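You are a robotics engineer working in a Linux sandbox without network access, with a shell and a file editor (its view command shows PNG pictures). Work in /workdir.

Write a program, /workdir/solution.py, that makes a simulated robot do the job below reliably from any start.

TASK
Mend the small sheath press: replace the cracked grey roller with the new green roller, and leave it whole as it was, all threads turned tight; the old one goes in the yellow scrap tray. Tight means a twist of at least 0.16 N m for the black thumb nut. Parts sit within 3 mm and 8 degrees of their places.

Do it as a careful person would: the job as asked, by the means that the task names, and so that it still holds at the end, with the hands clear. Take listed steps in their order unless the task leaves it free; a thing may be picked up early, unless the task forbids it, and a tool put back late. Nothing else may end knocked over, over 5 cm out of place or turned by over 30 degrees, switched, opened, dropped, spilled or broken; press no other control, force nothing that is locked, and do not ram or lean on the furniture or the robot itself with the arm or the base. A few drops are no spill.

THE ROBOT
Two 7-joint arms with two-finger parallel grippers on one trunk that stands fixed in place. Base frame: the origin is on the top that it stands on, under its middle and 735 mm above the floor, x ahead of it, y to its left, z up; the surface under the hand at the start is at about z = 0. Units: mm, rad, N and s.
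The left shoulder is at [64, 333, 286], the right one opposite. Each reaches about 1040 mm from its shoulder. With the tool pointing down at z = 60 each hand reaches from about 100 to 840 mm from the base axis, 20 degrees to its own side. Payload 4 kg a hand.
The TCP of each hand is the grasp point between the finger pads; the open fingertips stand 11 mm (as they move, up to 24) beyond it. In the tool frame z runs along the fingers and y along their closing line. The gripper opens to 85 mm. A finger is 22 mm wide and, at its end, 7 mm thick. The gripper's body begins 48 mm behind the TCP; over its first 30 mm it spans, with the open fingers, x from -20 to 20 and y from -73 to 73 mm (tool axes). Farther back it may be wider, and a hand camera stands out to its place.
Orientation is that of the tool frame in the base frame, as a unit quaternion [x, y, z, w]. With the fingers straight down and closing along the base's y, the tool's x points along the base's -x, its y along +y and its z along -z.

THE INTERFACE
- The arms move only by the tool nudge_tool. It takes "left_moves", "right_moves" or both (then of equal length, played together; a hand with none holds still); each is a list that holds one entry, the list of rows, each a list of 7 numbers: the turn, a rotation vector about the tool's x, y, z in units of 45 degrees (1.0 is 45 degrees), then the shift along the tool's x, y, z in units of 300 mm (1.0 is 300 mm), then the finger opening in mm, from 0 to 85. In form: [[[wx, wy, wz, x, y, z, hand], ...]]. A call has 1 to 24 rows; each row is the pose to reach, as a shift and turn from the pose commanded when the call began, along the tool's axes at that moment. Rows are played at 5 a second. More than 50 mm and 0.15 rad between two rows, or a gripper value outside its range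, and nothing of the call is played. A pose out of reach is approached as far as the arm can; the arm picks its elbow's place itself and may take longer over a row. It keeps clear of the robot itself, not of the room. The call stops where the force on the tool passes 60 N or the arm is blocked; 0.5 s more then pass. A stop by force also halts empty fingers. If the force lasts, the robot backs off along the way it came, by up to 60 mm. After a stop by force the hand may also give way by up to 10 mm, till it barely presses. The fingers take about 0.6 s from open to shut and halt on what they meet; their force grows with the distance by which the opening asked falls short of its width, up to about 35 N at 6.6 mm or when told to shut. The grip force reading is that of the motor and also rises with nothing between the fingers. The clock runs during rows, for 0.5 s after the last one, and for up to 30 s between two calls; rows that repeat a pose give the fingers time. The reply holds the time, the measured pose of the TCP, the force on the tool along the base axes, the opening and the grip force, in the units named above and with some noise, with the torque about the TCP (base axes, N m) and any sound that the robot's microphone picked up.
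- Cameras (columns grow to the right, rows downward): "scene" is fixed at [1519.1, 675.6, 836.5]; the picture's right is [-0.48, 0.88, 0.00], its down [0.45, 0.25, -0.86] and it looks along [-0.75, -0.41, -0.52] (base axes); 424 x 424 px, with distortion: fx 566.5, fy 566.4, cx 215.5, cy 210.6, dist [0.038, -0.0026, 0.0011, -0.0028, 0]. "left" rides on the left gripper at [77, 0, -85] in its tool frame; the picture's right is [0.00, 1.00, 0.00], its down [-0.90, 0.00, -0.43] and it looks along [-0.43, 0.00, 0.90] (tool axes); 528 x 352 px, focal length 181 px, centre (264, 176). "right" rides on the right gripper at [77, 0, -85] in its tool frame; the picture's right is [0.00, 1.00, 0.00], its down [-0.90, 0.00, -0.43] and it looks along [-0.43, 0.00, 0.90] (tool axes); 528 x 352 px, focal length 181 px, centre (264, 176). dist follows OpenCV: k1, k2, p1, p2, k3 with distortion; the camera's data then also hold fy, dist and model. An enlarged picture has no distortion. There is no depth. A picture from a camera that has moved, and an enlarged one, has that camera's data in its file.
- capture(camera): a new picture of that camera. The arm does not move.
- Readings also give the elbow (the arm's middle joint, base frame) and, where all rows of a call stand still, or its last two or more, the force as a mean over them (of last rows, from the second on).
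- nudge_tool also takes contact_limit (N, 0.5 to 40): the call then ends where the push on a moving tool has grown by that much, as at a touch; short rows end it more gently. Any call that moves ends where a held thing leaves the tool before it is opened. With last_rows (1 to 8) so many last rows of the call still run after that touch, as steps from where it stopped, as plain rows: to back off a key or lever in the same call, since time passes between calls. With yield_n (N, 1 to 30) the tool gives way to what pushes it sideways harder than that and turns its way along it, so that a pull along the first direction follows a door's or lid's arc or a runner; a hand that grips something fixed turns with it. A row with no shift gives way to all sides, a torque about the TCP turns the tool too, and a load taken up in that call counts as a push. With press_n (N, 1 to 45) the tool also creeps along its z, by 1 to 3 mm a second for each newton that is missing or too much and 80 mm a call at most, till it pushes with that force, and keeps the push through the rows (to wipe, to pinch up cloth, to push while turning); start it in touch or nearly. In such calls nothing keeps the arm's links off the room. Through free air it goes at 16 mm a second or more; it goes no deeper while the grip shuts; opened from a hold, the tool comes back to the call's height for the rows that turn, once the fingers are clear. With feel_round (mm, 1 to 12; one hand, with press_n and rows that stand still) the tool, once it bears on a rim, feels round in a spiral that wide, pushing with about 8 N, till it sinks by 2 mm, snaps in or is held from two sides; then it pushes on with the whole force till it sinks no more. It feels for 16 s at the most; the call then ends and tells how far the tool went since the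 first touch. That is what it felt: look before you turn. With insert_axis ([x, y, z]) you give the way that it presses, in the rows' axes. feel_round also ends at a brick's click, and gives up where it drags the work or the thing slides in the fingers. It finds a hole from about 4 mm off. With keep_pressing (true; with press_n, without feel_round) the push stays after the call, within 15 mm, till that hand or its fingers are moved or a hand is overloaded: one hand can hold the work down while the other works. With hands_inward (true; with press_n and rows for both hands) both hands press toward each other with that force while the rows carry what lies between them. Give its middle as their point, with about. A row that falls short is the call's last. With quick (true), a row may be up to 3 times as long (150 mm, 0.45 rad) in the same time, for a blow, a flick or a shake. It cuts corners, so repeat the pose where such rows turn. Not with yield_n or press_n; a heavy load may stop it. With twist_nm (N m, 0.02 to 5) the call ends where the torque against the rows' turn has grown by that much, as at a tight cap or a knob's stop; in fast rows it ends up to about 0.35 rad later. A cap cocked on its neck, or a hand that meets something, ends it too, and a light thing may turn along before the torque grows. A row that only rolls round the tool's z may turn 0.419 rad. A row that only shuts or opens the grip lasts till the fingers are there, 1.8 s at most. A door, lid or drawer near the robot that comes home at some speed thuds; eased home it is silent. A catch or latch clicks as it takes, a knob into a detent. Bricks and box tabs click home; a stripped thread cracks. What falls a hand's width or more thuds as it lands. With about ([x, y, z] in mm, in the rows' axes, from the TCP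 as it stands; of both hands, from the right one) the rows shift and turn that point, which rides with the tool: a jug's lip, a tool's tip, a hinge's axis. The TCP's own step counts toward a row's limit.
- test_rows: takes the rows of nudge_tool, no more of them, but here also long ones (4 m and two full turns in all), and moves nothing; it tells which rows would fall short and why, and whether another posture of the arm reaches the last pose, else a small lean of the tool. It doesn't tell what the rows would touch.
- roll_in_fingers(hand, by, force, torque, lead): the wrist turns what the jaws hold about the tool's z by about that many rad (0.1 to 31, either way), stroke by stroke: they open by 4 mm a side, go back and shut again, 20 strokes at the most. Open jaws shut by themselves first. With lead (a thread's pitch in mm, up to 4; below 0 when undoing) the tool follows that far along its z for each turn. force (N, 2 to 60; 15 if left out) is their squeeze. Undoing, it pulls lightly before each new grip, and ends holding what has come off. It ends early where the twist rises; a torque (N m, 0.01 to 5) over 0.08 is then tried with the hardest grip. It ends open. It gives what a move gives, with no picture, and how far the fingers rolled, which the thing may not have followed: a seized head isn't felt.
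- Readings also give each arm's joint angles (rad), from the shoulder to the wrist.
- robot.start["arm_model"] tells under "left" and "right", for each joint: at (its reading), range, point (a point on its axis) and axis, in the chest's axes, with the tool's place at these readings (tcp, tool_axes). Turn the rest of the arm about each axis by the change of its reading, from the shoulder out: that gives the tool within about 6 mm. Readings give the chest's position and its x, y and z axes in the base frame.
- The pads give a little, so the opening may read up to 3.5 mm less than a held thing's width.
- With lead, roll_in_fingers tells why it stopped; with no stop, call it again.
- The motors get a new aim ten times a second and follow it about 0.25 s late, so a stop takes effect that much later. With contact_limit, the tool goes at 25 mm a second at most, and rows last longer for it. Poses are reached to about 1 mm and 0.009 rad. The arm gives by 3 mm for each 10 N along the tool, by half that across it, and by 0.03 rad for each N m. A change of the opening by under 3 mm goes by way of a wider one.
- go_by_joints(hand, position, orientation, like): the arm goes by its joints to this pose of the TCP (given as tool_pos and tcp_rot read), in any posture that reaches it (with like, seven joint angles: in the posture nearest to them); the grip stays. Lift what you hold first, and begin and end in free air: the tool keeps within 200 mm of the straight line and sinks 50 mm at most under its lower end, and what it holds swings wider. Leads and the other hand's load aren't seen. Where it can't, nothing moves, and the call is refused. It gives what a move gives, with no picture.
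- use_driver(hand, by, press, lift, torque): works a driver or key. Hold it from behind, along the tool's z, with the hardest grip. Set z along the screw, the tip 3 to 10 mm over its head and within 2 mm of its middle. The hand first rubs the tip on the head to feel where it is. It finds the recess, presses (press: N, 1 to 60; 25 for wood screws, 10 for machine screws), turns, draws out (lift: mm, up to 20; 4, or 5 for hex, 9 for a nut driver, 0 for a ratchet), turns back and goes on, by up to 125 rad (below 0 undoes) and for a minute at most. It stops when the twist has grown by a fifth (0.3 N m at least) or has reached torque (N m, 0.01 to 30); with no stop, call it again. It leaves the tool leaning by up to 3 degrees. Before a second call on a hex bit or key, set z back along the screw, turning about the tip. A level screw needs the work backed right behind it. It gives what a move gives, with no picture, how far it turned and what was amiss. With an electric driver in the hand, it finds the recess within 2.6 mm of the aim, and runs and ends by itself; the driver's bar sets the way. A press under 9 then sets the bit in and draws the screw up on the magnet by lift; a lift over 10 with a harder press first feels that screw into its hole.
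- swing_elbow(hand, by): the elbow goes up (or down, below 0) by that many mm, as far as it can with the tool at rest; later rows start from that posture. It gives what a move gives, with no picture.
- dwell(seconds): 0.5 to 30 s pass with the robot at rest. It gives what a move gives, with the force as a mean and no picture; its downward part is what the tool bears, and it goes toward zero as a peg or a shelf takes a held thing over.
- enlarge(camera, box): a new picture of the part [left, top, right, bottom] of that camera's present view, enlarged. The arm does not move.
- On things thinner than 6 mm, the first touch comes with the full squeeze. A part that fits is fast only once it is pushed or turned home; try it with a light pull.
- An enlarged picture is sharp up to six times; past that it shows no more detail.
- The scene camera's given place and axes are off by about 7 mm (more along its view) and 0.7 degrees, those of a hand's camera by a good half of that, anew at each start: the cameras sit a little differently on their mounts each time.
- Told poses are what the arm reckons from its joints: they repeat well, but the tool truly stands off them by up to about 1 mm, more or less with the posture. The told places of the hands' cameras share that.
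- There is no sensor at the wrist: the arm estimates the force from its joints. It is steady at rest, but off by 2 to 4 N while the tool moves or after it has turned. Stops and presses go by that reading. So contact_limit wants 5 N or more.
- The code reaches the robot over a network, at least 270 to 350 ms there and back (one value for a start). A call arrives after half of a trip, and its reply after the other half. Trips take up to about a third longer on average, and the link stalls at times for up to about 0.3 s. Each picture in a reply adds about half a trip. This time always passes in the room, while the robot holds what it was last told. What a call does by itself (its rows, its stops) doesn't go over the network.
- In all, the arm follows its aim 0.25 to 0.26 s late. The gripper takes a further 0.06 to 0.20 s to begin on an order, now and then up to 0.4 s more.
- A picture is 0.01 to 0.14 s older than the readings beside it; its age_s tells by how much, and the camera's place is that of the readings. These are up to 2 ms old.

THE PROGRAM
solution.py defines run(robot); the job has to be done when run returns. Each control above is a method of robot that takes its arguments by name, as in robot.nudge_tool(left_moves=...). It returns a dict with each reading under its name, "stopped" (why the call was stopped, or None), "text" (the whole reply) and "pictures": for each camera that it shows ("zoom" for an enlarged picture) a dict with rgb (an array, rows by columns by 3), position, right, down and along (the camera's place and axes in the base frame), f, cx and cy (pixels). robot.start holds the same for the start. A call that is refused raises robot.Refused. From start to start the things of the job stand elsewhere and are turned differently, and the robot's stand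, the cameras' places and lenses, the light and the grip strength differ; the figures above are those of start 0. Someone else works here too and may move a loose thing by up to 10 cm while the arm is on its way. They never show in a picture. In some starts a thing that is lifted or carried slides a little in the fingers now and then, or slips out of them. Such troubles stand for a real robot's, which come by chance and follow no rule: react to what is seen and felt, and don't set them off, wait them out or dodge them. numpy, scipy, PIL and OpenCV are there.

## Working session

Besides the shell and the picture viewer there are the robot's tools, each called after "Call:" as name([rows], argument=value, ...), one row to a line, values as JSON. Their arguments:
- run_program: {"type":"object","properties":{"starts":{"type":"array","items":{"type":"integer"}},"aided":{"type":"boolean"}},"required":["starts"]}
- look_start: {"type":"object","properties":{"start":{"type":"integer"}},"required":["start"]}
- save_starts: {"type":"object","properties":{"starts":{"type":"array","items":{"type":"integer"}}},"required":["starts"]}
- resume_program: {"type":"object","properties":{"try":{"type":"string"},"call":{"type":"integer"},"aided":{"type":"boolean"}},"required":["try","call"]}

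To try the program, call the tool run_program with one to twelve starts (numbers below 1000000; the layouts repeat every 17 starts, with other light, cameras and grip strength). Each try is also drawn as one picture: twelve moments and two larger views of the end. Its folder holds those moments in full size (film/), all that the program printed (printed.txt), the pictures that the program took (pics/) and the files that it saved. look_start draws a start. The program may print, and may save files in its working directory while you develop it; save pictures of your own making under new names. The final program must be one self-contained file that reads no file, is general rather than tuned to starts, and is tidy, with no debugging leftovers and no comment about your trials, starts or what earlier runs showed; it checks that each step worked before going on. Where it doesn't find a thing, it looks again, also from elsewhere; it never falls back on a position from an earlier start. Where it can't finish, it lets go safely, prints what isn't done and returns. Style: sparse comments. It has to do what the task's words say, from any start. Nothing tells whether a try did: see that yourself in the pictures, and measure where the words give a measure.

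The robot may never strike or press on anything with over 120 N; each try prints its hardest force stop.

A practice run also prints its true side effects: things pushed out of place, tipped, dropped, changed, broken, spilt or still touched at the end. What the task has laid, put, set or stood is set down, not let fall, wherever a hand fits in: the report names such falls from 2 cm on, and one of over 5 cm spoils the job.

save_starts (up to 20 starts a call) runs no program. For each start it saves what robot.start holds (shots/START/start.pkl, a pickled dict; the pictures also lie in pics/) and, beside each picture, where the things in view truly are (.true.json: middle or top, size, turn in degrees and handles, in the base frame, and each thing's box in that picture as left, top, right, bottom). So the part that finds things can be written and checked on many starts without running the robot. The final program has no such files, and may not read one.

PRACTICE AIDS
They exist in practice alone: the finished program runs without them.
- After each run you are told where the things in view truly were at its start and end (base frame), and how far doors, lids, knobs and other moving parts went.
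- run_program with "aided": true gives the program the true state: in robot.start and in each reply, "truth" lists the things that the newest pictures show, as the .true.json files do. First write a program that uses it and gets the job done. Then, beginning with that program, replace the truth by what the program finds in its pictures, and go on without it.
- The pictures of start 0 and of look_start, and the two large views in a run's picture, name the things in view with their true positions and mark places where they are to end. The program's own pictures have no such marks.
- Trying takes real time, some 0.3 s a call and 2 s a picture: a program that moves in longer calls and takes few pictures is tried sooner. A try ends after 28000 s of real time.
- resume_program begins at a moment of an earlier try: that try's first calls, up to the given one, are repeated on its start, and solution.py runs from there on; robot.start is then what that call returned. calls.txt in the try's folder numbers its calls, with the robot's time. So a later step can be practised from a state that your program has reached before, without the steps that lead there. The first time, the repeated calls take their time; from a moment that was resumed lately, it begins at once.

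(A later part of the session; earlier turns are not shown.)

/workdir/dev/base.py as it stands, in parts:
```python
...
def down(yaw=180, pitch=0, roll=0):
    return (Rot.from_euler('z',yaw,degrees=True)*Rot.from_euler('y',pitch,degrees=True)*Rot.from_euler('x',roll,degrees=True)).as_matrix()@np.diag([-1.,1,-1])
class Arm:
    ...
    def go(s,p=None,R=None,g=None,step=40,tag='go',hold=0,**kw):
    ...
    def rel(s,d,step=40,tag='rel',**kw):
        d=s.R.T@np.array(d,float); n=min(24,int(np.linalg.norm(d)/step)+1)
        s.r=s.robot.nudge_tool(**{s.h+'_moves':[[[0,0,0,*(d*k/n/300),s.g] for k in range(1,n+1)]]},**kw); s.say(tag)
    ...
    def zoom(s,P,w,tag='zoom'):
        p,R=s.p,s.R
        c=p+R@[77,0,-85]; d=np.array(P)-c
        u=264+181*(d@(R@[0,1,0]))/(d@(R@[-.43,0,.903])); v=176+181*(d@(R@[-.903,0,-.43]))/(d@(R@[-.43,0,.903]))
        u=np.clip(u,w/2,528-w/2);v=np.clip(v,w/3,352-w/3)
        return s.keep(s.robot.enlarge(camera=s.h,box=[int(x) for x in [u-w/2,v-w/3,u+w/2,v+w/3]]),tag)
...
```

View /tmp/b.png

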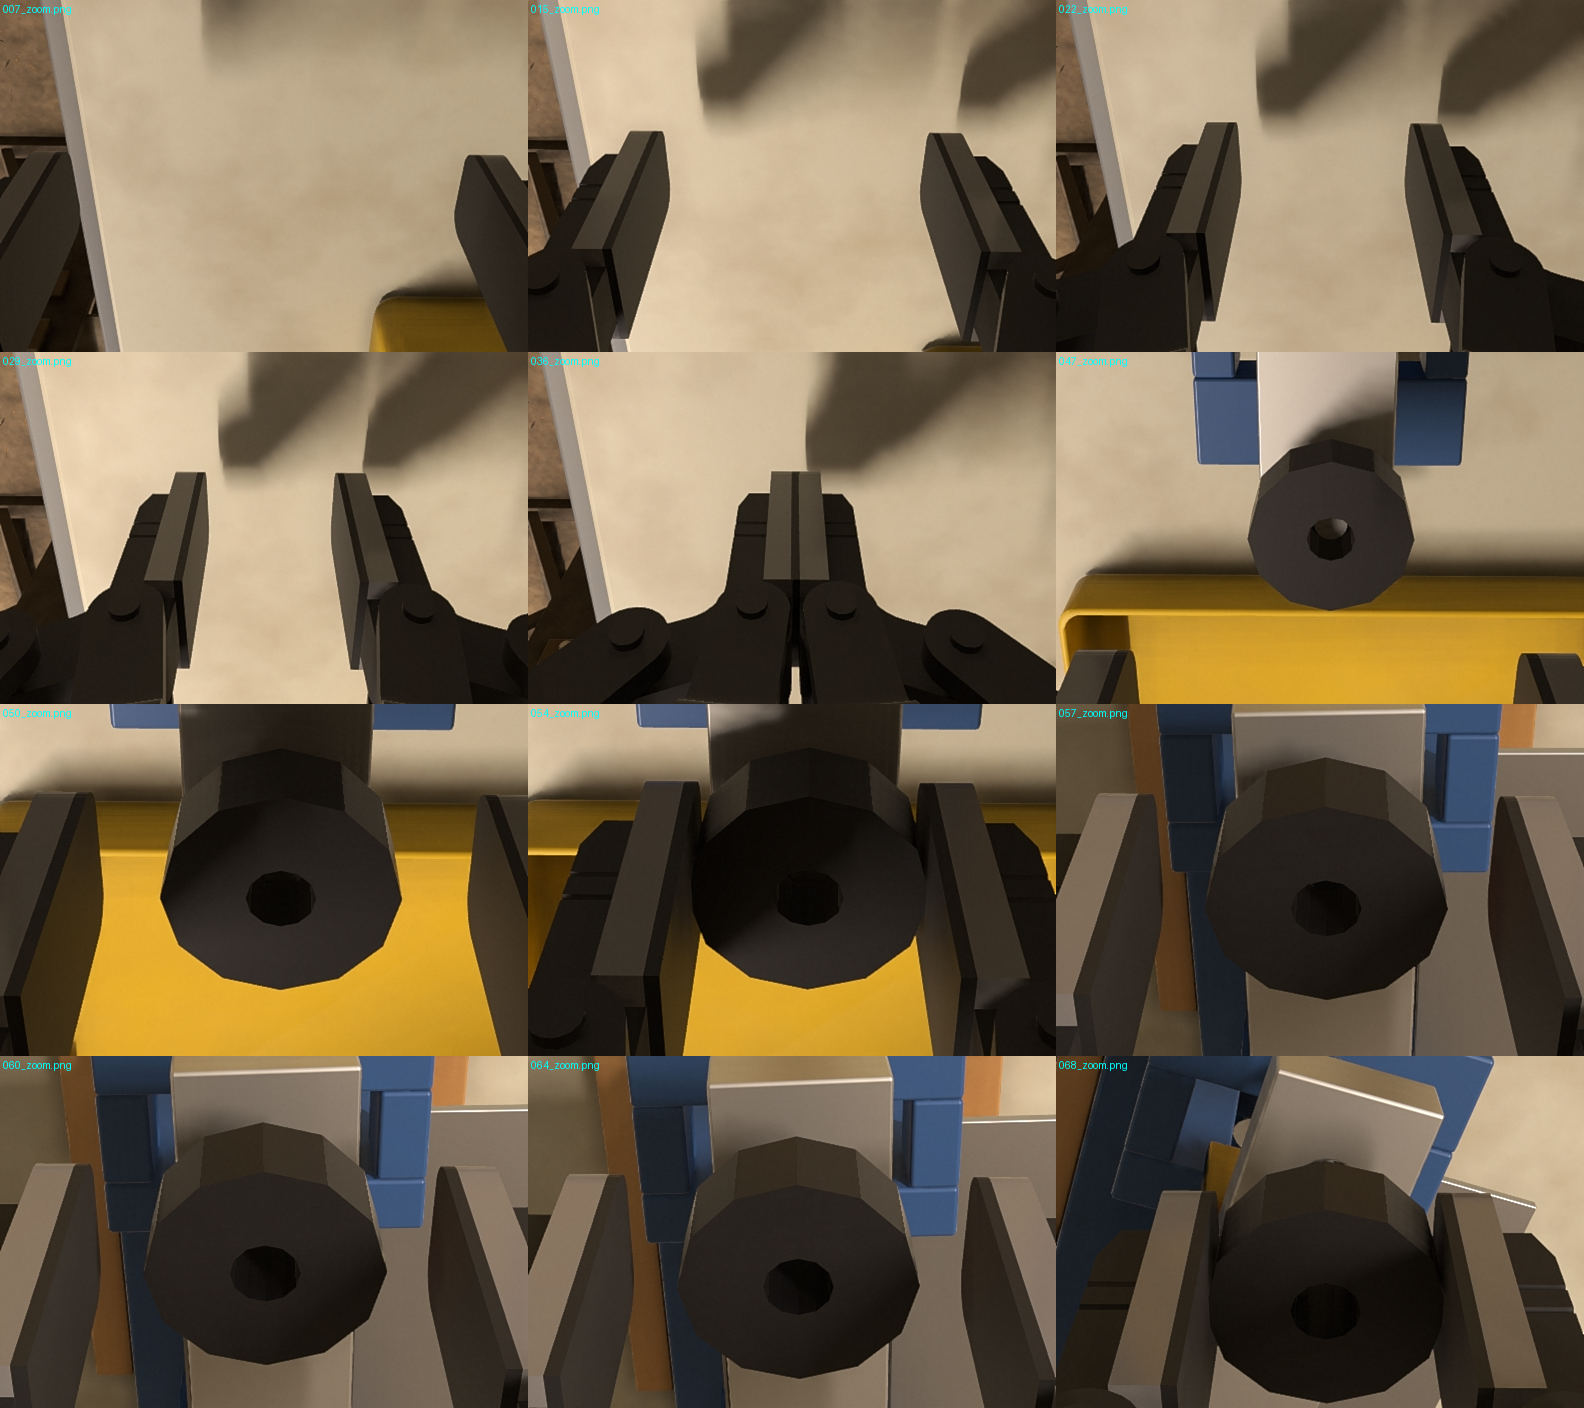

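```bash
cd /workdir; grep 'stopped in row' runs/004_start0/printed.txt | head -1; tail -5 runs/004_start0/calls.txt; cat > dev/e2.py <<'E'
def run(robot):
    a=Arm(robot); a.g=0
    a.rel([0,0,30])
    a.go([465,179,250],down(100));a.go([465,179,250],down(180))
    a.zoom(a.p+[0,0,-10],100,'nutheld')
    print('small steps')
    for i in range(8): a.rel([0.3,0,0])
    for i in range(8): a.rel([-0.3,0,0])
    for i in range(8): a.rel([0,0.3,0])
    for i in range(6): a.rel([0,0,0])
    for i in range(4):
        a.rel([0,0,10]);a.rel([0,0,-10])
    for i in range(4):
        a.rel([0,0,10],step=2);a.rel([0,0,-10],step=2)
    for i in range(3):
        a.rel([0,10,0]);a.rel([0,-10,0])
    for i in range(8): a.go([465,179,250],down(180))
    for i in range(6): a.go([465,179,250],down(180),hold=3)
E
cat dev/base.py dev/e2.py > solution.py
```

```text
go t 15.1 [449.9 320.6  22.8] [180.     0.23  -0.11] F [-1.3, 0.3, 1.1] T [0.25, -0.03, 0.28] w 85.1 0.0 q [0.438, 0.724, 0.595, 2.07, -0.759, 0.569, 0.703] stopped in row 14 (left hand): the force on the tool changed by as much as was asked; the commanded pose now lies on the row's line, as far along as the tool got ["stopped in row 14 (left hand): the force on the tool changed by as much as was asked; the commanded pose now lies on the row's line, as far along as the tool got"]
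51 243.5 s enlarge
52 244.0 s capture
53 281.6 s roll_in_fingers
54 282.0 s enlarge
55 282.4 s capture
```

Call:
resume_program(try="004_start0", call=53, aided=true)

```text
start 0: the program ran to its end; ended at 362 s after 70 calls; force stops 0; side effects: mangle nut1 is still touched; picture: runs/005_start0/film.png
truly, at the start (base frame, mm): green roller middle [831.0, 156.0, 32.0], turned 174.0 degrees; brass bearing block middle [658.0, 179.0, 138.0], turned -180.0 degrees; red rubber spring middle [658.0, 180.0, 153.0], turned -180.0 degrees; brass bearing block middle [502.0, 179.0, 138.0], turned -180.0 degrees; red rubber spring middle [502.0, 180.0, 153.0], turned 180.0 degrees; top bar middle [580.0, 179.0, 168.0], turned 180.0 degrees; black thumb nut middle [695.0, 179.0, 182.0], turned -180.0 degrees; black thumb nut middle [465.0, 179.0, 182.0], turned -180.0 degrees; cracked grey roller middle [580.0, 178.0, 108.0], turned -180.0 degrees; mangle scrap top [265.0, 169.0, 16.0], turned -180.0 degrees; sheath press leaflet middle [619.0, -134.0, 133.0], turned 163.0 degrees; yellow scrap tray middle [265.0, 168.0, 27.0], turned -180.0 degrees
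truly, at the end (base frame, mm): green roller middle [831.0, 156.0, 32.0], turned 174.0 degrees; brass bearing block middle [658.0, 179.0, 138.0], turned -180.0 degrees; red rubber spring middle [658.0, 180.0, 153.0], turned 177.0 degrees; brass bearing block middle [502.0, 179.0, 138.0], turned 180.0 degrees; red rubber spring middle [503.0, 180.0, 153.0], turned -170.0 degrees; top bar middle [580.0, 179.0, 168.0], turned 180.0 degrees; black thumb nut middle [695.0, 179.0, 182.0], turned -180.0 degrees; black thumb nut middle [464.0, 181.0, 227.0], turned -140.0 degrees; cracked grey roller middle [580.0, 178.0, 108.0], turned -180.0 degrees; mangle scrap top [265.0, 169.0, 16.0], turned -180.0 degrees; small sheath press crank middle [567.0, 180.0, 69.0], turned to 215.1 degrees (shut 0.0, open 360.0); small sheath press middle [580.0, 191.0, 98.0], turned -180.0 degrees; repair work board middle [565.0, 211.0, 17.0], turned -180.0 degrees; yellow scrap tray middle [265.0, 168.0, 27.0], turned -180.0 degrees; sheath press leaflet middle [619.0, -134.0, 133.0], turned 163.0 degrees
truly, parts that move: small sheath press crank turns from 0 (shut) to 360 (open) degrees: 17.4 at the start, 17.4 to 215.1 on the way, 215.1 at the end
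80.9 244.8] [39.15  0.1   0.4 ] F [-0.3, 3.2, 4.4] T [-1.25, 0.07, -0.58] w 30.1 35.0 q [1.093, 1.22, 2.08, 1.658, -1.126, 2.014, -3.061] None ['left hand out of reach, approached as far as the arm can: row 1 (row 1: joint 6, 7 at its end (1 is at the shoulder); short by 0.0 mm and 0.122 rad)']
go t 355.4 [464.7 180.9 244.8] [39.15  0.1   0.4 ] F [-0.2, 2.9, 4.2] T [-1.22, 0.06, -0.55] w 30.1 34.8 q [1.093, 1.22, 2.08, 1.658, -1.126, 2.014, -3.061] None ['left hand out of reach, approached as far as the arm can: row 1 (row 1: joint 6, 7 at its end (1 is at the shoulder); short by 0.0 mm and 0.122 rad)']
go t 356.4 [464.7 180.9 244.8] [39.15  0.1   0.4 ] F [-0.1, 2.8, 4.4] T [-1.23, 0.1, -0.56] w 30.1 34.6 q [1.093, 1.22, 2.08, 1.658, -1.126, 2.014, -3.061] None ['left hand out of reach, approached as far as the arm can: row 1 (row 1: joint 6, 7 at its end (1 is at the shoulder); short by 0.0 mm and 0.122 rad)']
go t 357.4 [464.7 180.9 244.8] [39.15  0.1   0.4 ] F [-0.2, 2.9, 4.3] T [-1.25, 0.13, -0.61] w 30.1 34.4 q [1.093, 1.22, 2.08, 1.658, -1.126, 2.014, -3.061] None ['left hand out of reach, approached as far as the arm can: row 1 (row 1: joint 6, 7 at its end (1 is at the shoulder); short by 0.0 mm and 0.122 rad)']
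go t 358.4 [464.7 180.9 244.8] [39.15  0.1   0.4 ] F [-0.5, 3.0, 4.2] T [-1.23, 0.06, -0.62] w 30.1 34.7 q [1.091, 1.22, 2.08, 1.658, -1.126, 2.014, -3.061] None ['left hand out of reach, approached as far as the arm can: row 1 (row 1: joint 6, 7 at its end (1 is at the shoulder); short by 0.0 mm and 0.122 rad)']
go t 359.5 [464.7 180.9 244.8] [39.15  0.1   0.4 ] F [-0.4, 3.1, 4.3] T [-1.28, 0.04, -0.64] w 30.1 35.1 q [1.091, 1.22, 2.08, 1.658, -1.126, 2.014, -3.061] None ['left hand out of reach, approached as far as the arm can: row 1 (row 1: joint 6, 7 at its end (1 is at the shoulder); short by 0.0 mm and 0.122 rad)']
go t 360.5 [464.7 180.9 244.8] [39.15  0.1   0.4 ] F [-0.7, 3.2, 4.6] T [-1.25, 0.03, -0.65] w 30.1 35.2 q [1.091, 1.22, 2.08, 1.658, -1.126, 2.014, -3.061] None ['left hand out of reach, approached as far as the arm can: row 1 (row 1: joint 6, 7 at its end (1 is at the shoulder); short by 0.0 mm and 0.122 rad)']
go t 361.5 [464.7 180.9 244.8] [39.15  0.1   0.4 ] F [-0.9, 3.2, 4.9] T [-1.27, 0.01, -0.65] w 30.1 34.6 q [1.093, 1.22, 2.08, 1.658, -1.126, 2.014, -3.061] None ['left hand out of reach, approached as far as the arm can: row 1 (row 1: joint 6, 7 at its end (1 is at the shoulder); short by 0.0 mm and 0.122 rad)']
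```

```bash
cd /workdir; cut -c1-200 $(ls -d runs/* | tail -1)/printed.txt
```

```text
rel t 282.7 [465.  178.5 243.8] [17.83  0.08  0.24] F [-0.5, 1.8, 3.8] T [-1.05, 0.01, -0.55] w 30.1 34.6 q [1.206, 0.82, 1.611, 1.662, -0.815, 1.539, -2.997] None []
go t 284.4 [465.3 178.2 244.9] [38.65  0.21  0.44] F [-0.8, 3.1, 4.5] T [-1.36, -0.08, -0.71] w 30.1 34.3 q [1.094, 1.218, 2.077, 1.653, -1.127, 2.014, -3.063] None ['left hand out of reach, approache
go t 285.4 [465.2 178.1 245.1] [38.65  0.1   0.4 ] F [-0.6, 3.7, 4.5] T [-1.36, -0.01, -0.72] w 30.1 34.5 q [1.096, 1.218, 2.077, 1.653, -1.127, 2.012, -3.063] None ['left hand out of reach, approache
small steps
rel t 286.9 [465.2 178.1 245.1] [38.65  0.1   0.4 ] F [-0.3, 3.7, 4.6] T [-1.31, 0.1, -0.72] w 30.1 34.7 q [1.096, 1.218, 2.077, 1.653, -1.127, 2.012, -3.063] None []
rel t 288.0 [465.2 178.1 245.1] [38.65  0.1   0.4 ] F [-0.3, 3.6, 4.4] T [-1.31, 0.11, -0.73] w 30.1 34.7 q [1.096, 1.218, 2.077, 1.653, -1.127, 2.012, -3.063] None []
rel t 289.0 [466.2 179.1 245.3] [38.65  0.1   0.4 ] F [0.0, 3.2, 4.9] T [-1.32, 0.23, -0.68] w 30.1 34.7 q [1.093, 1.216, 2.075, 1.649, -1.127, 2.012, -3.063] None []
rel t 290.0 [466.1 179.  245.3] [38.65  0.1   0.4 ] F [0.3, 3.1, 5.0] T [-1.33, 0.32, -0.75] w 30.1 35.2 q [1.093, 1.216, 2.077, 1.649, -1.127, 2.012, -3.063] None []
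rel t 291.0 [466.8 177.6 245.1] [38.54  0.1   0.4 ] F [-0.5, 2.7, 5.7] T [-1.29, 0.26, -0.73] w 30.1 34.6 q [1.093, 1.218, 2.075, 1.648, -1.129, 2.012, -3.067] None []
rel t 292.0 [466.8 177.7 245.1] [38.54  0.1   0.4 ] F [-0.5, 3.0, 5.3] T [-1.32, 0.24, -0.72] w 30.1 34.8 q [1.093, 1.218, 2.075, 1.648, -1.129, 2.012, -3.067] None []
rel t 293.0 [466.8 177.7 245.1] [38.54  0.1   0.4 ] F [-0.5, 3.0, 5.5] T [-1.29, 0.24, -0.67] w 30.1 35.0 q [1.093, 1.218, 2.075, 1.648, -1.129, 2.012, -3.067] None []
rel t 294.0 [466.8 177.7 245.1] [38.54  0.1   0.4 ] F [-0.7, 3.2, 5.4] T [-1.37, 0.19, -0.67] w 30.1 34.3 q [1.093, 1.218, 2.075, 1.648, -1.129, 2.012, -3.067] None []
rel t 295.1 [466.8 177.7 245.1] [38.54  0.1   0.4 ] F [-0.6, 3.2, 5.3] T [-1.37, 0.19, -0.71] w 30.1 34.9 q [1.093, 1.218, 2.075, 1.648, -1.129, 2.012, -3.067] None []
rel t 296.1 [466.8 177.7 245.1] [38.54  0.1   0.4 ] F [-0.6, 3.2, 5.4] T [-1.41, 0.21, -0.66] w 30.1 34.5 q [1.093, 1.218, 2.075, 1.648, -1.129, 2.012, -3.067] None []
rel t 297.1 [466.2 178.8 245. ] [38.54  0.1   0.4 ] F [-0.5, 2.9, 5.8] T [-1.5, 0.13, -0.57] w 30.1 34.7 q [1.093, 1.216, 2.075, 1.651, -1.127, 2.011, -3.063] None []
rel t 298.1 [465.  178.4 244.9] [38.54  0.1   0.4 ] F [-0.3, 3.5, 5.8] T [-1.58, 0.08, -0.64] w 30.1 34.6 q [1.096, 1.216, 2.077, 1.653, -1.127, 2.011, -3.063] None []
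rel t 299.1 [465.1 178.5 244.9] [38.54  0.1   0.4 ] F [-0.4, 3.2, 6.5] T [-1.55, 0.08, -0.62] w 30.1 35.1 q [1.096, 1.218, 2.077, 1.653, -1.127, 2.011, -3.063] None []
rel t 300.2 [465.1 178.5 244.9] [38.54  0.1   0.4 ] F [0.0, 3.4, 6.6] T [-1.55, 0.08, -0.65] w 30.1 34.9 q [1.096, 1.218, 2.077, 1.653, -1.127, 2.011, -3.063] None []
rel t 301.2 [465.1 178.5 244.9] [38.54  0.1   0.4 ] F [0.0, 3.4, 6.6] T [-1.51, 0.1, -0.68] w 30.1 34.8 q [1.096, 1.218, 2.077, 1.653, -1.127, 2.012, -3.063] None []
rel t 302.2 [463.7 178.9 244.6] [38.54  0.1   0.4 ] F [0.7, 3.0, 6.4] T [-1.41, 0.07, -0.5] w 30.1 34.6 q [1.098, 1.216, 2.079, 1.658, -1.124, 2.011, -3.06] None []
rel t 303.3 [464.4 178.9 244.9] [38.54  0.1   0.4 ] F [0.5, 3.2, 6.8] T [-1.45, 0.06, -0.44] w 30.1 34.8 q [1.096, 1.216, 2.077, 1.656, -1.126, 2.011, -3.061] None []
rel t 304.3 [464.4 178.9 244.9] [38.54  0.1   0.4 ] F [0.6, 3.0, 6.7] T [-1.41, 0.06, -0.49] w 30.1 35.0 q [1.096, 1.216, 2.077, 1.656, -1.126, 2.011, -3.061] None []
rel t 305.3 [464.4 178.9 244.9] [38.54  0.1   0.4 ] F [0.4, 3.0, 6.7] T [-1.4, 0.01, -0.51] w 30.1 34.5 q [1.096, 1.216, 2.077, 1.656, -1.126, 2.011, -3.061] None []
rel t 306.3 [464.8 180.2 244.7] [38.54  0.21  0.44] F [0.3, 3.0, 6.0] T [-1.28, 0.05, -0.55] w 30.1 34.9 q [1.094, 1.216, 2.075, 1.656, -1.124, 2.009, -3.058] None []
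rel t 307.4 [464.8 180.  244.7] [38.54  0.1   0.4 ] F [0.3, 3.1, 5.6] T [-1.32, 0.02, -0.6] w 30.1 34.6 q [1.094, 1.216, 2.075, 1.656, -1.124, 2.009, -3.058] None []
rel t 308.4 [464.8 180.  244.7] [38.54  0.1   0.4 ] F [0.3, 2.9, 5.7] T [-1.3, -0.01, -0.58] w 30.1 34.6 q [1.094, 1.216, 2.075, 1.656, -1.124, 2.009, -3.058] None []
rel t 309.4 [464.8 180.  244.7] [38.54  0.1   0.4 ] F [0.0, 3.0, 5.7] T [-1.32, -0.01, -0.57] w 30.1 34.6 q [1.094, 1.216, 2.075, 1.656, -1.124, 2.009, -3.058] None []
rel t 310.4 [464.8 180.  244.7] [38.54  0.1   0.4 ] F [0.1, 3.0, 5.6] T [-1.3, 0.03, -0.56] w 30.1 35.5 q [1.094, 1.216, 2.075, 1.656, -1.124, 2.009, -3.058] None []
rel t 311.4 [464.8 180.  244.7] [38.54  0.1   0.4 ] F [-0.1, 3.1, 5.7] T [-1.31, 0.01, -0.59] w 30.1 34.9 q [1.094, 1.216, 2.075, 1.656, -1.124, 2.009, -3.058] None []
rel t 312.4 [464.8 180.  244.7] [38.54  0.1   0.4 ] F [-0.2, 3.0, 5.7] T [-1.3, -0.06, -0.6] w 30.1 35.1 q [1.094, 1.216, 2.075, 1.656, -1.124, 2.009, -3.058] None []
rel t 313.4 [464.8 180.  244.7] [38.54  0.1   0.4 ] F [-0.1, 2.7, 5.5] T [-1.23, -0.04, -0.56] w 30.1 34.3 q [1.094, 1.216, 2.075, 1.656, -1.124, 2.009, -3.058] None []
rel t 314.4 [464.7 180.  244.8] [38.54  0.1   0.4 ] F [-0.2, 2.9, 5.8] T [-1.24, -0.06, -0.55] w 30.1 35.1 q [1.094, 1.216, 2.075, 1.656, -1.124, 2.009, -3.058] None []
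rel t 315.5 [464.8 180.  244.8] [38.54  0.1   0.4 ] F [-0.2, 2.9, 6.1] T [-1.27, -0.08, -0.57] w 30.1 35.2 q [1.094, 1.216, 2.075, 1.656, -1.124, 2.009, -3.058] None []
rel t 316.5 [464.8 180.  244.7] [38.54  0.1   0.4 ] F [-0.1, 3.1, 6.1] T [-1.28, -0.11, -0.57] w 30.1 34.9 q [1.094, 1.216, 2.075, 1.656, -1.124, 2.009, -3.058] None []
rel t 317.5 [464.1 180.5 254.8] [38.54  0.17  0.55] F [-0.8, 3.0, 4.7] T [-1.2, 0.01, -0.63] w 30.1 34.7 q [1.093, 1.199, 2.084, 1.637, -1.11, 2.019, -3.063] None []
rel t 318.6 [464.5 180.9 244.8] [38.65  0.14  0.29] F [0.4, 2.3, 5.5] T [-1.26, 0.02, -0.58] w 30.1 35.1 q [1.096, 1.213, 2.073, 1.66, -1.121, 2.004, -3.056] None []
rel t 319.6 [464.1 180.8 254.8] [38.54  0.1   0.4 ] F [0.2, 1.7, 5.0] T [-1.05, 0.02, -0.7] w 30.1 34.8 q [1.094, 1.196, 2.08, 1.637, -1.108, 2.014, -3.065] None []
rel t 320.6 [464.3 181.1 245.3] [38.65  0.21  0.44] F [-1.0, 2.2, 5.3] T [-1.24, 0.02, -0.59] w 30.1 34.7 q [1.096, 1.208, 2.07, 1.658, -1.119, 2.0, -3.058] None []
rel t 321.6 [464.2 181.1 255.4] [38.54  0.1   0.4 ] F [-0.1, 2.2, 4.4] T [-1.04, 0.09, -0.62] w 30.1 35.1 q [1.091, 1.199, 2.087, 1.637, -1.112, 2.023, -3.061] None []
rel t 322.7 [464.7 180.7 245.2] [38.65  0.1   0.4 ] F [-1.5, 3.3, 5.8] T [-1.4, 0.03, -0.47] w 30.1 34.6 q [1.098, 1.206, 2.066, 1.658, -1.117, 1.997, -3.061] None []
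rel t 323.7 [464.8 181.  254.6] [38.65  0.1   0.4 ] F [-0.4, 2.5, 4.9] T [-1.12, -0.26, -0.39] w 30.1 34.9 q [1.091, 1.201, 2.086, 1.637, -1.114, 2.021, -3.061] None []
rel t 324.7 [465.  180.9 245. ] [38.65  0.1   0.4 ] F [-1.7, 2.4, 5.1] T [-1.1, -0.19, -0.59] w 30.1 35.0 q [1.093, 1.213, 2.075, 1.658, -1.122, 2.007, -3.056] None []
rel t 326.7 [464.6 181.2 255. ] [38.65  0.1   0.4 ] F [-2.2, 2.1, 5.8] T [-1.21, -0.24, -0.64] w 30.1 34.7 q [1.093, 1.196, 2.082, 1.637, -1.11, 2.018, -3.063] None []
rel t 328.7 [465.  180.4 244.9] [38.65  0.1   0.4 ] F [-0.1, 3.3, 5.0] T [-1.38, -0.16, -0.53] w 30.1 34.7 q [1.096, 1.211, 2.072, 1.656, -1.121, 2.004, -3.06] None []
rel t 330.7 [464.8 180.7 255. ] [38.65  0.1   0.4 ] F [0.5, 2.9, 4.9] T [-1.33, 0.09, -0.66] w 30.1 34.9 q [1.094, 1.194, 2.077, 1.635, -1.108, 2.014, -3.067] None []
rel t 332.8 [464.9 180.8 244.6] [38.65  0.1   0.4 ] F [0.2, 1.6, 4.8] T [-1.1, -0.07, -0.74] w 30.1 34.5 q [1.093, 1.216, 2.077, 1.656, -1.124, 2.011, -3.056] None []
rel t 334.8 [464.6 180.7 255.3] [38.65  0.1   0.4 ] F [0.8, 3.0, 3.7] T [-1.22, 0.17, -0.82] w 30.1 34.6 q [1.091, 1.199, 2.084, 1.635, -1.112, 2.021, -3.063] None []
rel t 336.9 [465.  181.  245.2] [38.65  0.1   0.4 ] F [0.7, 3.1, 5.0] T [-1.3, 0.32, -0.6] w 30.1 34.7 q [1.094, 1.213, 2.073, 1.656, -1.122, 2.005, -3.058] None []
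rel t 338.9 [464.8 181.2 254.6] [38.65  0.1   0.4 ] F [-1.4, 1.6, 2.7] T [-0.87, -0.01, -0.63] w 30.1 34.6 q [1.093, 1.196, 2.08, 1.637, -1.11, 2.016, -3.065] None []
rel t 341.0 [465.  180.4 245.2] [38.65  0.21  0.44] F [-0.8, 2.0, 4.8] T [-1.05, 0.01, -0.51] w 30.1 35.2 q [1.096, 1.21, 2.07, 1.656, -1.121, 2.002, -3.06] None []
rel t 342.0 [464.5 190.6 244.9] [38.54  0.25  0.33] F [-0.5, 2.4, 5.2] T [-1.11, -0.12, -0.49] w 30.1 35.0 q [1.089, 1.19, 2.053, 1.67, -1.1, 1.976, -3.04] None []
rel t 343.1 [464.4 180.3 244.7] [38.65  0.06  0.51] F [-0.1, 2.0, 5.0] T [-1.17, -0.14, -0.7] w 30.1 34.5 q [1.1, 1.208, 2.065, 1.658, -1.115, 1.995, -3.063] None []
rel t 344.1 [464.6 190.5 244.6] [38.54  0.14  0.29] F [-1.0, 2.0, 4.5] T [-1.1, -0.12, -0.62] w 30.1 34.7 q [1.093, 1.182, 2.04, 1.67, -1.094, 1.963, -3.047] None []
rel t 345.1 [464.2 180.3 244.6] [38.54  0.07  0.51] F [-1.5, 2.3, 4.5] T [-1.18, -0.13, -0.66] w 30.1 34.8 q [1.1, 1.208, 2.065, 1.658, -1.115, 1.995, -3.063] None []
rel t 346.1 [464.5 191.1 244.6] [38.65  0.25  0.33] F [-0.8, 1.9, 4.8] T [-1.04, -0.19, -0.63] w 30.1 34.9 q [1.093, 1.18, 2.039, 1.67, -1.093, 1.96, -3.046] None []
rel t 347.1 [464.3 180.7 244.3] [38.54  0.07  0.51] F [-0.4, 3.6, 3.8] T [-1.21, -0.07, -0.65] w 30.1 34.9 q [1.101, 1.206, 2.063, 1.658, -1.115, 1.993, -3.063] None []
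go t 348.1 [464.7 180.9 244.8] [39.15  0.1   0.4 ] F [0.1, 3.2, 4.5] T [-1.23, -0.02, -0.68] w 30.1 34.4 q [1.091, 1.22, 2.08, 1.658, -1.126, 2.014, -3.063] None ['left hand out of reach, approached a
go t 349.1 [464.7 180.9 244.8] [39.15  0.1   0.4 ] F [0.0, 3.2, 4.5] T [-1.26, -0.04, -0.61] w 30.1 34.9 q [1.091, 1.22, 2.08, 1.658, -1.126, 2.014, -3.061] None ['left hand out of reach, approached a
go t 350.2 [464.7 180.9 244.8] [39.15  0.1   0.4 ] F [-0.1, 3.3, 4.5] T [-1.26, -0.01, -0.61] w 30.1 35.3 q [1.093, 1.22, 2.08, 1.658, -1.126, 2.014, -3.061] None ['left hand out of reach, approached 
go t 351.2 [464.7 180.9 244.8] [39.15  0.1   0.4 ] F [-0.1, 3.5, 4.3] T [-1.31, 0.03, -0.62] w 30.1 35.2 q [1.091, 1.22, 2.08, 1.658, -1.126, 2.014, -3.061] None ['left hand out of reach, approached a
go t 352.2 [464.7 180.9 244.8] [39.15  0.1   0.4 ] F [-0.2, 3.4, 4.3] T [-1.28, 0.03, -0.6] w 30.1 34.2 q [1.093, 1.22, 2.08, 1.658, -1.126, 2.014, -3.061] None ['left hand out of reach, approached as
go t 353.3 [464.7 180.9 244.8] [39.15  0.1   0.4 ] F [-0.3, 3.1, 4.2] T [-1.23, 0.05, -0.57] w 30.1 34.6 q [1.091, 1.22, 2.08, 1.658, -1.126, 2.014, -3.061] None ['left hand out of reach, approached a
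go t 354.3 [464.7 180.9 244.8] [39.15  0.1   0.4 ] F [-0.3, 3.2, 4.4] T [-1.25, 0.07, -0.58] w 30.1 35.0 q [1.093, 1.22, 2.08, 1.658, -1.126, 2.014, -3.061] None ['left hand out of reach, approached a
go t 355.4 [464.7 180.9 244.8] [39.15  0.1   0.4 ] F [-0.2, 2.9, 4.2] T [-1.22, 0.06, -0.55] w 30.1 34.8 q [1.093, 1.22, 2.08, 1.658, -1.126, 2.014, -3.061] None ['left hand out of reach, approached a
go t 356.4 [464.7 180.9 244.8] [39.15  0.1   0.4 ] F [-0.1, 2.8, 4.4] T [-1.23, 0.1, -0.56] w 30.1 34.6 q [1.093, 1.22, 2.08, 1.658, -1.126, 2.014, -3.061] None ['left hand out of reach, approached as
go t 357.4 [464.7 180.9 244.8] [39.15  0.1   0.4 ] F [-0.2, 2.9, 4.3] T [-1.25, 0.13, -0.61] w 30.1 34.4 q [1.093, 1.22, 2.08, 1.658, -1.126, 2.014, -3.061] None ['left hand out of reach, approached a
go t 358.4 [464.7 180.9 244.8] [39.15  0.1   0.4 ] F [-0.5, 3.0, 4.2] T [-1.23, 0.06, -0.62] w 30.1 34.7 q [1.091, 1.22, 2.08, 1.658, -1.126, 2.014, -3.061] None ['left hand out of reach, approached a
go t 359.5 [464.7 180.9 244.8] [39.15  0.1   0.4 ] F [-0.4, 3.1, 4.3] T [-1.28, 0.04, -0.64] w 30.1 35.1 q [1.091, 1.22, 2.08, 1.658, -1.126, 2.014, -3.061] None ['left hand out of reach, approached a
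go t 360.5 [464.7 180.9 244.8] [39.15  0.1   0.4 ] F [-0.7, 3.2, 4.6] T [-1.25, 0.03, -0.65] w 30.1 35.2 q [1.091, 1.22, 2.08, 1.658, -1.126, 2.014, -3.061] None ['left hand out of reach, approached a
go t 361.5 [464.7 180.9 244.8] [39.15  0.1   0.4 ] F [-0.9, 3.2, 4.9] T [-1.27, 0.01, -0.65] w 30.1 34.6 q [1.093, 1.22, 2.08, 1.658, -1.126, 2.014, -3.061] None ['left hand out of reach, approached a
```

```bash
cd /workdir; cat > dev/base.py <<'E'
import numpy as np, pickle, cv2
from scipy.spatial.transform import Rotation as Rot
np.set_printoptions(precision=1,suppress=True,linewidth=200)

def down(yaw=180, pitch=0, roll=0):
    return (Rot.from_euler('z',yaw,degrees=True)*Rot.from_euler('y',pitch,degrees=True)*Rot.from_euler('x',roll,degrees=True)).as_matrix()@np.diag([-1.,1,-1])
def rz(a): return Rot.from_rotvec([0,0,a]).as_matrix()
class Arm:
    def __init__(s,robot,h='left'):
        s.robot=robot;s.h=h;s.r=robot.start;s.g=85;s.n=0;s.sync()
    @property
    def p(s): return np.array(s.r[s.h+'_tool_pos'],float)
    @property
    def R(s): return Rot.from_quat(s.r[s.h+'_tcp_rot']).as_matrix()
    @property
    def q(s): return np.array(s.r[s.h+'_joint angles'])
    def sync(s): s.cp,s.cR,s.k=s.p,s.R,1
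    def say(s,tag=''):
        r=s.r;h=s.h
        extra=[l[:90] for l in r['text'].split('\n') if not l.startswith(('right_','left_','chest','clock','left joints','right joints','stopped in'))]
        e=Rot.from_matrix(s.R@np.diag([-1.,1,-1])).as_euler('ZYX',degrees=True)
        print(tag,r['clock'],s.p,e,'F',r[h+'_ft_force'],'Tz',r[h+'_ft_torque'][2],'w',r[h+'_grip_width'],r[h+'_grip_force'],'q7',s.q[6],(r['stopped'] or '')[:60],*extra)
    def play(s,poses,tag=None,free=True,**kw):
        while poses:
            part,poses=poses[:24],poses[24:]
            rows=[];prev=np.zeros(3)
            for p,R,g in part:
                w=Rot.from_matrix(s.cR.T@R).as_rotvec()
                n=np.linalg.norm(w)
                if n>1e-6:
                    alt=w*(1-2*np.pi/n)
                    if np.linalg.norm(alt-prev)<np.linalg.norm(w-prev): w=alt
                prev=w
                rows.append([*(w/(np.pi/4)),*(s.cR.T@(p-s.cp)/300),g])
            s.r=s.robot.nudge_tool(**{s.h+'_moves':[rows]},**kw)
            s.g=part[-1][2]
            if s.r['stopped'] or 'out of reach' in s.r['text'] or 'press_n' in kw or 'yield_n' in kw:
                s.sync();break
            s.cp,s.cR=part[-1][:2]
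        if free:
            s.k+=1
            s.cp=s.cp+(s.p-s.cp)/s.k
            s.cR=s.cR@Rot.from_rotvec(Rot.from_matrix(s.cR.T@s.R).as_rotvec()/s.k).as_matrix()
        if tag: s.say(tag)
    def line(s,p0,R0,p,R,g,step=45,q7=None):
        D=R0.T@R
        ax=np.cross([0,0,1],D[:,2]);n=np.linalg.norm(ax)
        sw=ax/n*np.arctan2(n,D[2,2]) if n>1e-9 else np.zeros(3)
        T=Rot.from_rotvec(-sw).as_matrix()@D
        tw=np.arctan2(T[1,0],T[0,0])
        q7=s.q[6] if q7 is None else q7
        if abs(q7+tw)>3.1: tw-=2*np.pi*np.sign(q7+tw)
        n=int(max(np.linalg.norm(p-p0)/step,np.hypot(tw,np.linalg.norm(sw))/0.14))+1
        return [(p0+(p-p0)*k/n,R0@Rot.from_rotvec(sw*k/n).as_matrix()@rz(tw*k/n),g) for k in range(1,n+1)]
    def go(s,p=None,R=None,g=None,step=45,tag=None,**kw):
        p=s.cp if p is None else np.array(p,float); R=s.cR if R is None else R
        s.play(s.line(s.cp,s.cR,p,R,s.g if g is None else g,step),tag,**kw)
    def rel(s,d,**kw): s.go(s.cp+d,**kw)
    def spin(s,a,dz=0,g=None,rate=0.41,tag=None,**kw):
        n=int(abs(a)/rate)+1
        s.play([(s.cp+[0,0,dz*k/n],s.cR@rz(a*k/n),s.g if g is None else g) for k in range(1,n+1)],tag,free=False,**kw)
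    def grip(s,g,tag='grip'):
        s.play([(s.cp,s.cR,g)],tag,free=False)
    def call(s,name,**kw):
        s.r=getattr(s.robot,name)(**kw); s.say(name)
        if name!='dwell': s.sync()
    def keep(s,r,tag):
        pic=list(r['pictures'].values())[0]
        s.n+=1
        s.truth=r.get('truth')
        pickle.dump(dict(pic=pic,p=s.p,R=s.R,w=s.r[s.h+'_grip_width'],q=s.q,truth=r.get('truth'),tag=tag),open(f'v{s.h[0]}{s.n:03d}_{tag}.pkl','wb'))
        return pic
    def tell(s,*names):
        print('   truth',[(t['name'][-6:],t['centre'],t['yaw'],t['tilt']) for t in s.truth if any(n in t['name'] for n in names)])
    def shot(s,tag='full',cam=None):
        return s.keep(s.robot.capture(camera=cam or s.h),tag)
    def zoom(s,P,w,tag='zoom'):
        p,R=s.p,s.R
        c=p+R@[77,0,-85]; d=np.array(P)-c
        u=264+181*(d@(R@[0,1,0]))/(d@(R@[-.43,0,.903])); v=176+181*(d@(R@[-.903,0,-.43]))/(d@(R@[-.43,0,.903]))
        u=np.clip(u,w/2,528-w/2);v=np.clip(v,w/3,352-w/3)
        return s.keep(s.robot.enlarge(camera=s.h,box=[int(x) for x in [u-w/2,v-w/3,u+w/2,v+w/3]]),tag)
    def scene(s,P,w,tag='scene'):
        c=s.robot.start['pictures'].get('scene') or SC
        d=np.array(P)-c['position'];u=c['cx']+c['f']*(d@c['right'])/(d@c['along']);v=c['cy']+c['f']*(d@c['down'])/(d@c['along'])
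        return s.keep(s.robot.enlarge(camera='scene',box=[int(x) for x in [u-w/2,v-w/2,u+w/2,v+w/2]]),tag)
SC=dict(position=np.array([1519.1,675.6,836.5]),right=np.array([-0.4838,0.8752,0]),down=np.array([0.4527,0.2503,-0.8558]),along=np.array([-0.749,-0.414,-0.5173]),f=566.5,cx=215.5,cy=210.6)
E
cat > dev/e3.py <<'E'
def run(robot):
    a=Arm(robot); a.g=0
    a.rel([0,0,25])
    a.go([465,179,240],down(180),tag='back')
    a.zoom(a.p+[0,0,-25],110,'nutheld')
    a.scene([465,179,190],71)
    a.go([400,320,240]); a.go([400,320,50]); a.go([400,320,25],contact_limit=5,step=4,tag='set')
    a.grip(50); a.rel([0,0,40]); a.zoom([400,320,20],100,'nutboard'); a.tell('nut')
    a.go([400,320,250]); a.go([695,179,250],down(30),tag='over')
    a.go([695,179,200],tag='at')
    for i in range(7):
        a.spin(2.85-a.q[6],g=42,tag='back')
        a.grip(0)
        a.spin(-5.7,dz=1.5*5.7/6.283,tag='undo')
        if i>=4:
            a.zoom([695,179,190],100,'nut2');a.tell('nut')
        if i==5: break
        a.grip(42,None)
    a.grip(42,None)
    a.spin(2.0-a.q[6],g=42,tag='back')
    a.call('roll_in_fingers',hand='left',by=-12.56,lead=-1.5,force=30)
    a.g=0
    a.rel([0,0,25])
    a.go([695,179,240],down(180),tag='back')
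    a.zoom(a.p+[0,0,-25],110,'nutheld');a.tell('nut')
    a.go([450,320,240]); a.go([450,320,50]); a.go([450,320,25],contact_limit=5,step=4,tag='set')
    a.grip(50); a.rel([0,0,40]); a.zoom([450,320,20],100,'nutboard'); a.tell('nut')
    a.go([450,320,260]);a.go([580,179,260])
    a.shot('bar')
E
cat dev/base.py dev/e3.py > solution.py
```

```text
(no output)
```

Call:
resume_program(try="004_start0", call=53, aided=true)

```text
start 0: the program ran to its end; ended at 430 s after 54 calls; force stops 0; side effects: none; picture: runs/006_start0/film.png
truly, at the start (base frame, mm): green roller middle [831.0, 156.0, 32.0], turned 174.0 degrees; brass bearing block middle [658.0, 179.0, 138.0], turned -180.0 degrees; red rubber spring middle [658.0, 180.0, 153.0], turned -180.0 degrees; brass bearing block middle [502.0, 179.0, 138.0], turned -180.0 degrees; red rubber spring middle [502.0, 180.0, 153.0], turned 180.0 degrees; top bar middle [580.0, 179.0, 168.0], turned 180.0 degrees; black thumb nut middle [695.0, 179.0, 182.0], turned -180.0 degrees; black thumb nut middle [465.0, 179.0, 182.0], turned -180.0 degrees; cracked grey roller middle [580.0, 178.0, 108.0], turned -180.0 degrees; mangle scrap top [265.0, 169.0, 16.0], turned -180.0 degrees; sheath press leaflet middle [619.0, -134.0, 133.0], turned 163.0 degrees; yellow scrap tray middle [265.0, 168.0, 27.0], turned -180.0 degrees
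truly, at the end (base frame, mm): green roller middle [831.0, 156.0, 32.0], turned 174.0 degrees; brass bearing block middle [658.0, 180.0, 138.0], turned -180.0 degrees; red rubber spring middle [657.0, 181.0, 153.0], turned 175.0 degrees; brass bearing block middle [502.0, 180.0, 138.0], turned -180.0 degrees; red rubber spring middle [503.0, 181.0, 153.0], turned -164.0 degrees; top bar middle [580.0, 179.0, 168.0], turned -180.0 degrees; black thumb nut middle [450.0, 321.0, 20.0], turned 79.0 degrees; black thumb nut middle [399.0, 320.0, 20.0], turned 1.0 degrees; cracked grey roller middle [580.0, 178.0, 108.0], turned -180.0 degrees; mangle scrap top [265.0, 169.0, 16.0], turned -180.0 degrees; small sheath press crank middle [566.0, 180.0, 67.0], turned to 293.8 degrees (shut 0.0, open 360.0); small sheath press middle [580.0, 191.0, 98.0], turned -180.0 degrees; repair work board middle [565.0, 211.0, 17.0], turned -180.0 degrees; sheath press leaflet middle [619.0, -134.0, 133.0], turned 163.0 degrees; yellow scrap tray middle [265.0, 168.0, 27.0], turned -180.0 degrees
truly, parts that move: small sheath press crank turns from 0 (shut) to 360 (open) degrees: 214.4 at the start, 214.4 to 293.8 on the way, 293.8 at the end
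4] Tz -0.45 w 41.9 0.0 q7 2.283 
grip 324.4 [695.4 177.8 201.1] [22.1  0.1 -0.3] F [-0.1, 0.8, 4.3] Tz -0.31 w 30.1 34.9 q7 2.281 
undo 330.5 [695.7 178.6 201.9] [-10.8  -0.3  -0.3] F [0.6, -2.9, 2.4] Tz -0.6 w 30.1 34.5 q7 -2.819 
back 337.8 [695.4 179.6 202.6] [23.7  0.  -0.2] F [-0.2, -0.6, 3.3] Tz -0.48 w 42.5 0.1 q7 2.22 
grip 339.6 [695.6 178.1 202.5] [23.8  0.1 -0.4] F [1.6, -2.6, 2.0] Tz -0.48 w 29.5 35.4 q7 2.217 
undo 345.7 [695.7 178.5 203.3] [-9.2 -0.1 -0.2] F [0.2, -2.0, -0.2] Tz -0.57 w 29.5 34.6 q7 -2.85 
back 353.6 [695.3 179.4 204.5] [23.5  0.  -0.2] F [-0.2, 1.2, 3.9] Tz -0.6 w 41.9 0.1 q7 2.224 
grip 355.5 [695.6 178.  204.7] [23.7  0.1 -0.3] F [1.6, -1.0, 3.4] Tz -0.5 w 29.2 34.9 q7 2.222 
undo 361.7 [695.7 178.6 205.7] [-9.4 -0.1 -0.2] F [-0.5, -1.6, 4.4] Tz -0.67 w 29.2 34.5 q7 -2.848 
back 369.5 [695.2 179.4 205.1] [24.5  0.2 -0.2] F [0.6, 1.3, 3.0] Tz -0.42 w 41.9 0.0 q7 2.21 
grip 370.8 [695.8 178.5 205.7] [24.4  0.  -0.2] F [2.4, -0.3, 2.2] Tz -0.48 w 29.2 35.1 q7 2.211 
undo 376.9 [696.  178.6 206.7] [-8.6 -0.1 -0.2] F [1.6, -1.0, 4.0] Tz -0.49 w 29.2 34.7 q7 -2.866 
   truth [('mb nut', [695.0, 179.0, 188.0], 5.0, 0), ('mb nut', [399.0, 320.0, 20.0], 1.0, 0)]
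back 384.9 [694.9 179.3 206.9] [23.8  0.  -0.2] F [-0.5, 1.1, 4.6] Tz -0.51 w 41.9 0.0 q7 2.218 
grip 386.4 [695.7 178.5 207.1] [23.9  0.1 -0.3] F [1.7, 0.0, 4.9] Tz -0.6 w 29.2 34.5 q7 2.218 
undo 392.5 [695.7 178.7 208.1] [-8.9 -0.1 -0.2] F [1.8, -1.3, 3.5] Tz -0.57 w 29.2 34.8 q7 -2.859 
   truth [('mb nut', [695.0, 179.0, 189.0], -27.0, 0), ('mb nut', [399.0, 320.0, 20.0], 1.0, 0)]
back 399.4 [695.4 180.1 208.5] [72.8  0.3  0.1] F [0.7, 0.2, 2.2] Tz -0.24 w 42.5 0.1 q7 1.377 
roll_in_fingers 410.8 [696.3 176.8 214.6] [-37.2  -0.   -0.1] F [0.4, 0.8, 3.4] Tz -0.42 w 29.2 34.6 q7 -2.738 it has come off its thread and is still held fingers rolled: -4.363 strokes: 2 stopped: it has come off its thread and is still held
back 416.4 [695.  179.4 239.7] [-179.9    0.1   -0.1] F [0.5, 0.9, 0.3] Tz -0.04 w 29.2 34.9 q7 -0.353 
   truth [('mb nut', [696.0, 180.0, 221.0], 79.0, 0), ('mb nut', [399.0, 320.0, 20.0], 1.0, 0)]
set 423.0 [449.6 319.7  39.1] [-179.8    0.    -0.1] F [0.2, -0.1, -0.3] Tz -0.17 w 29.2 34.4 q7 -0.442 stopped in row 5 (left hand): the force on the tool changed 
grip 424.2 [449.7 319.7  39. ] [-179.8    0.    -0.1] F [0.7, -0.2, -0.8] Tz -0.12 w 50.4 0.0 q7 -0.442 
   truth [('mb nut', [450.0, 321.0, 20.0], 79.0, 0), ('mb nut', [399.0, 320.0, 20.0], 1.0, 0)]
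```

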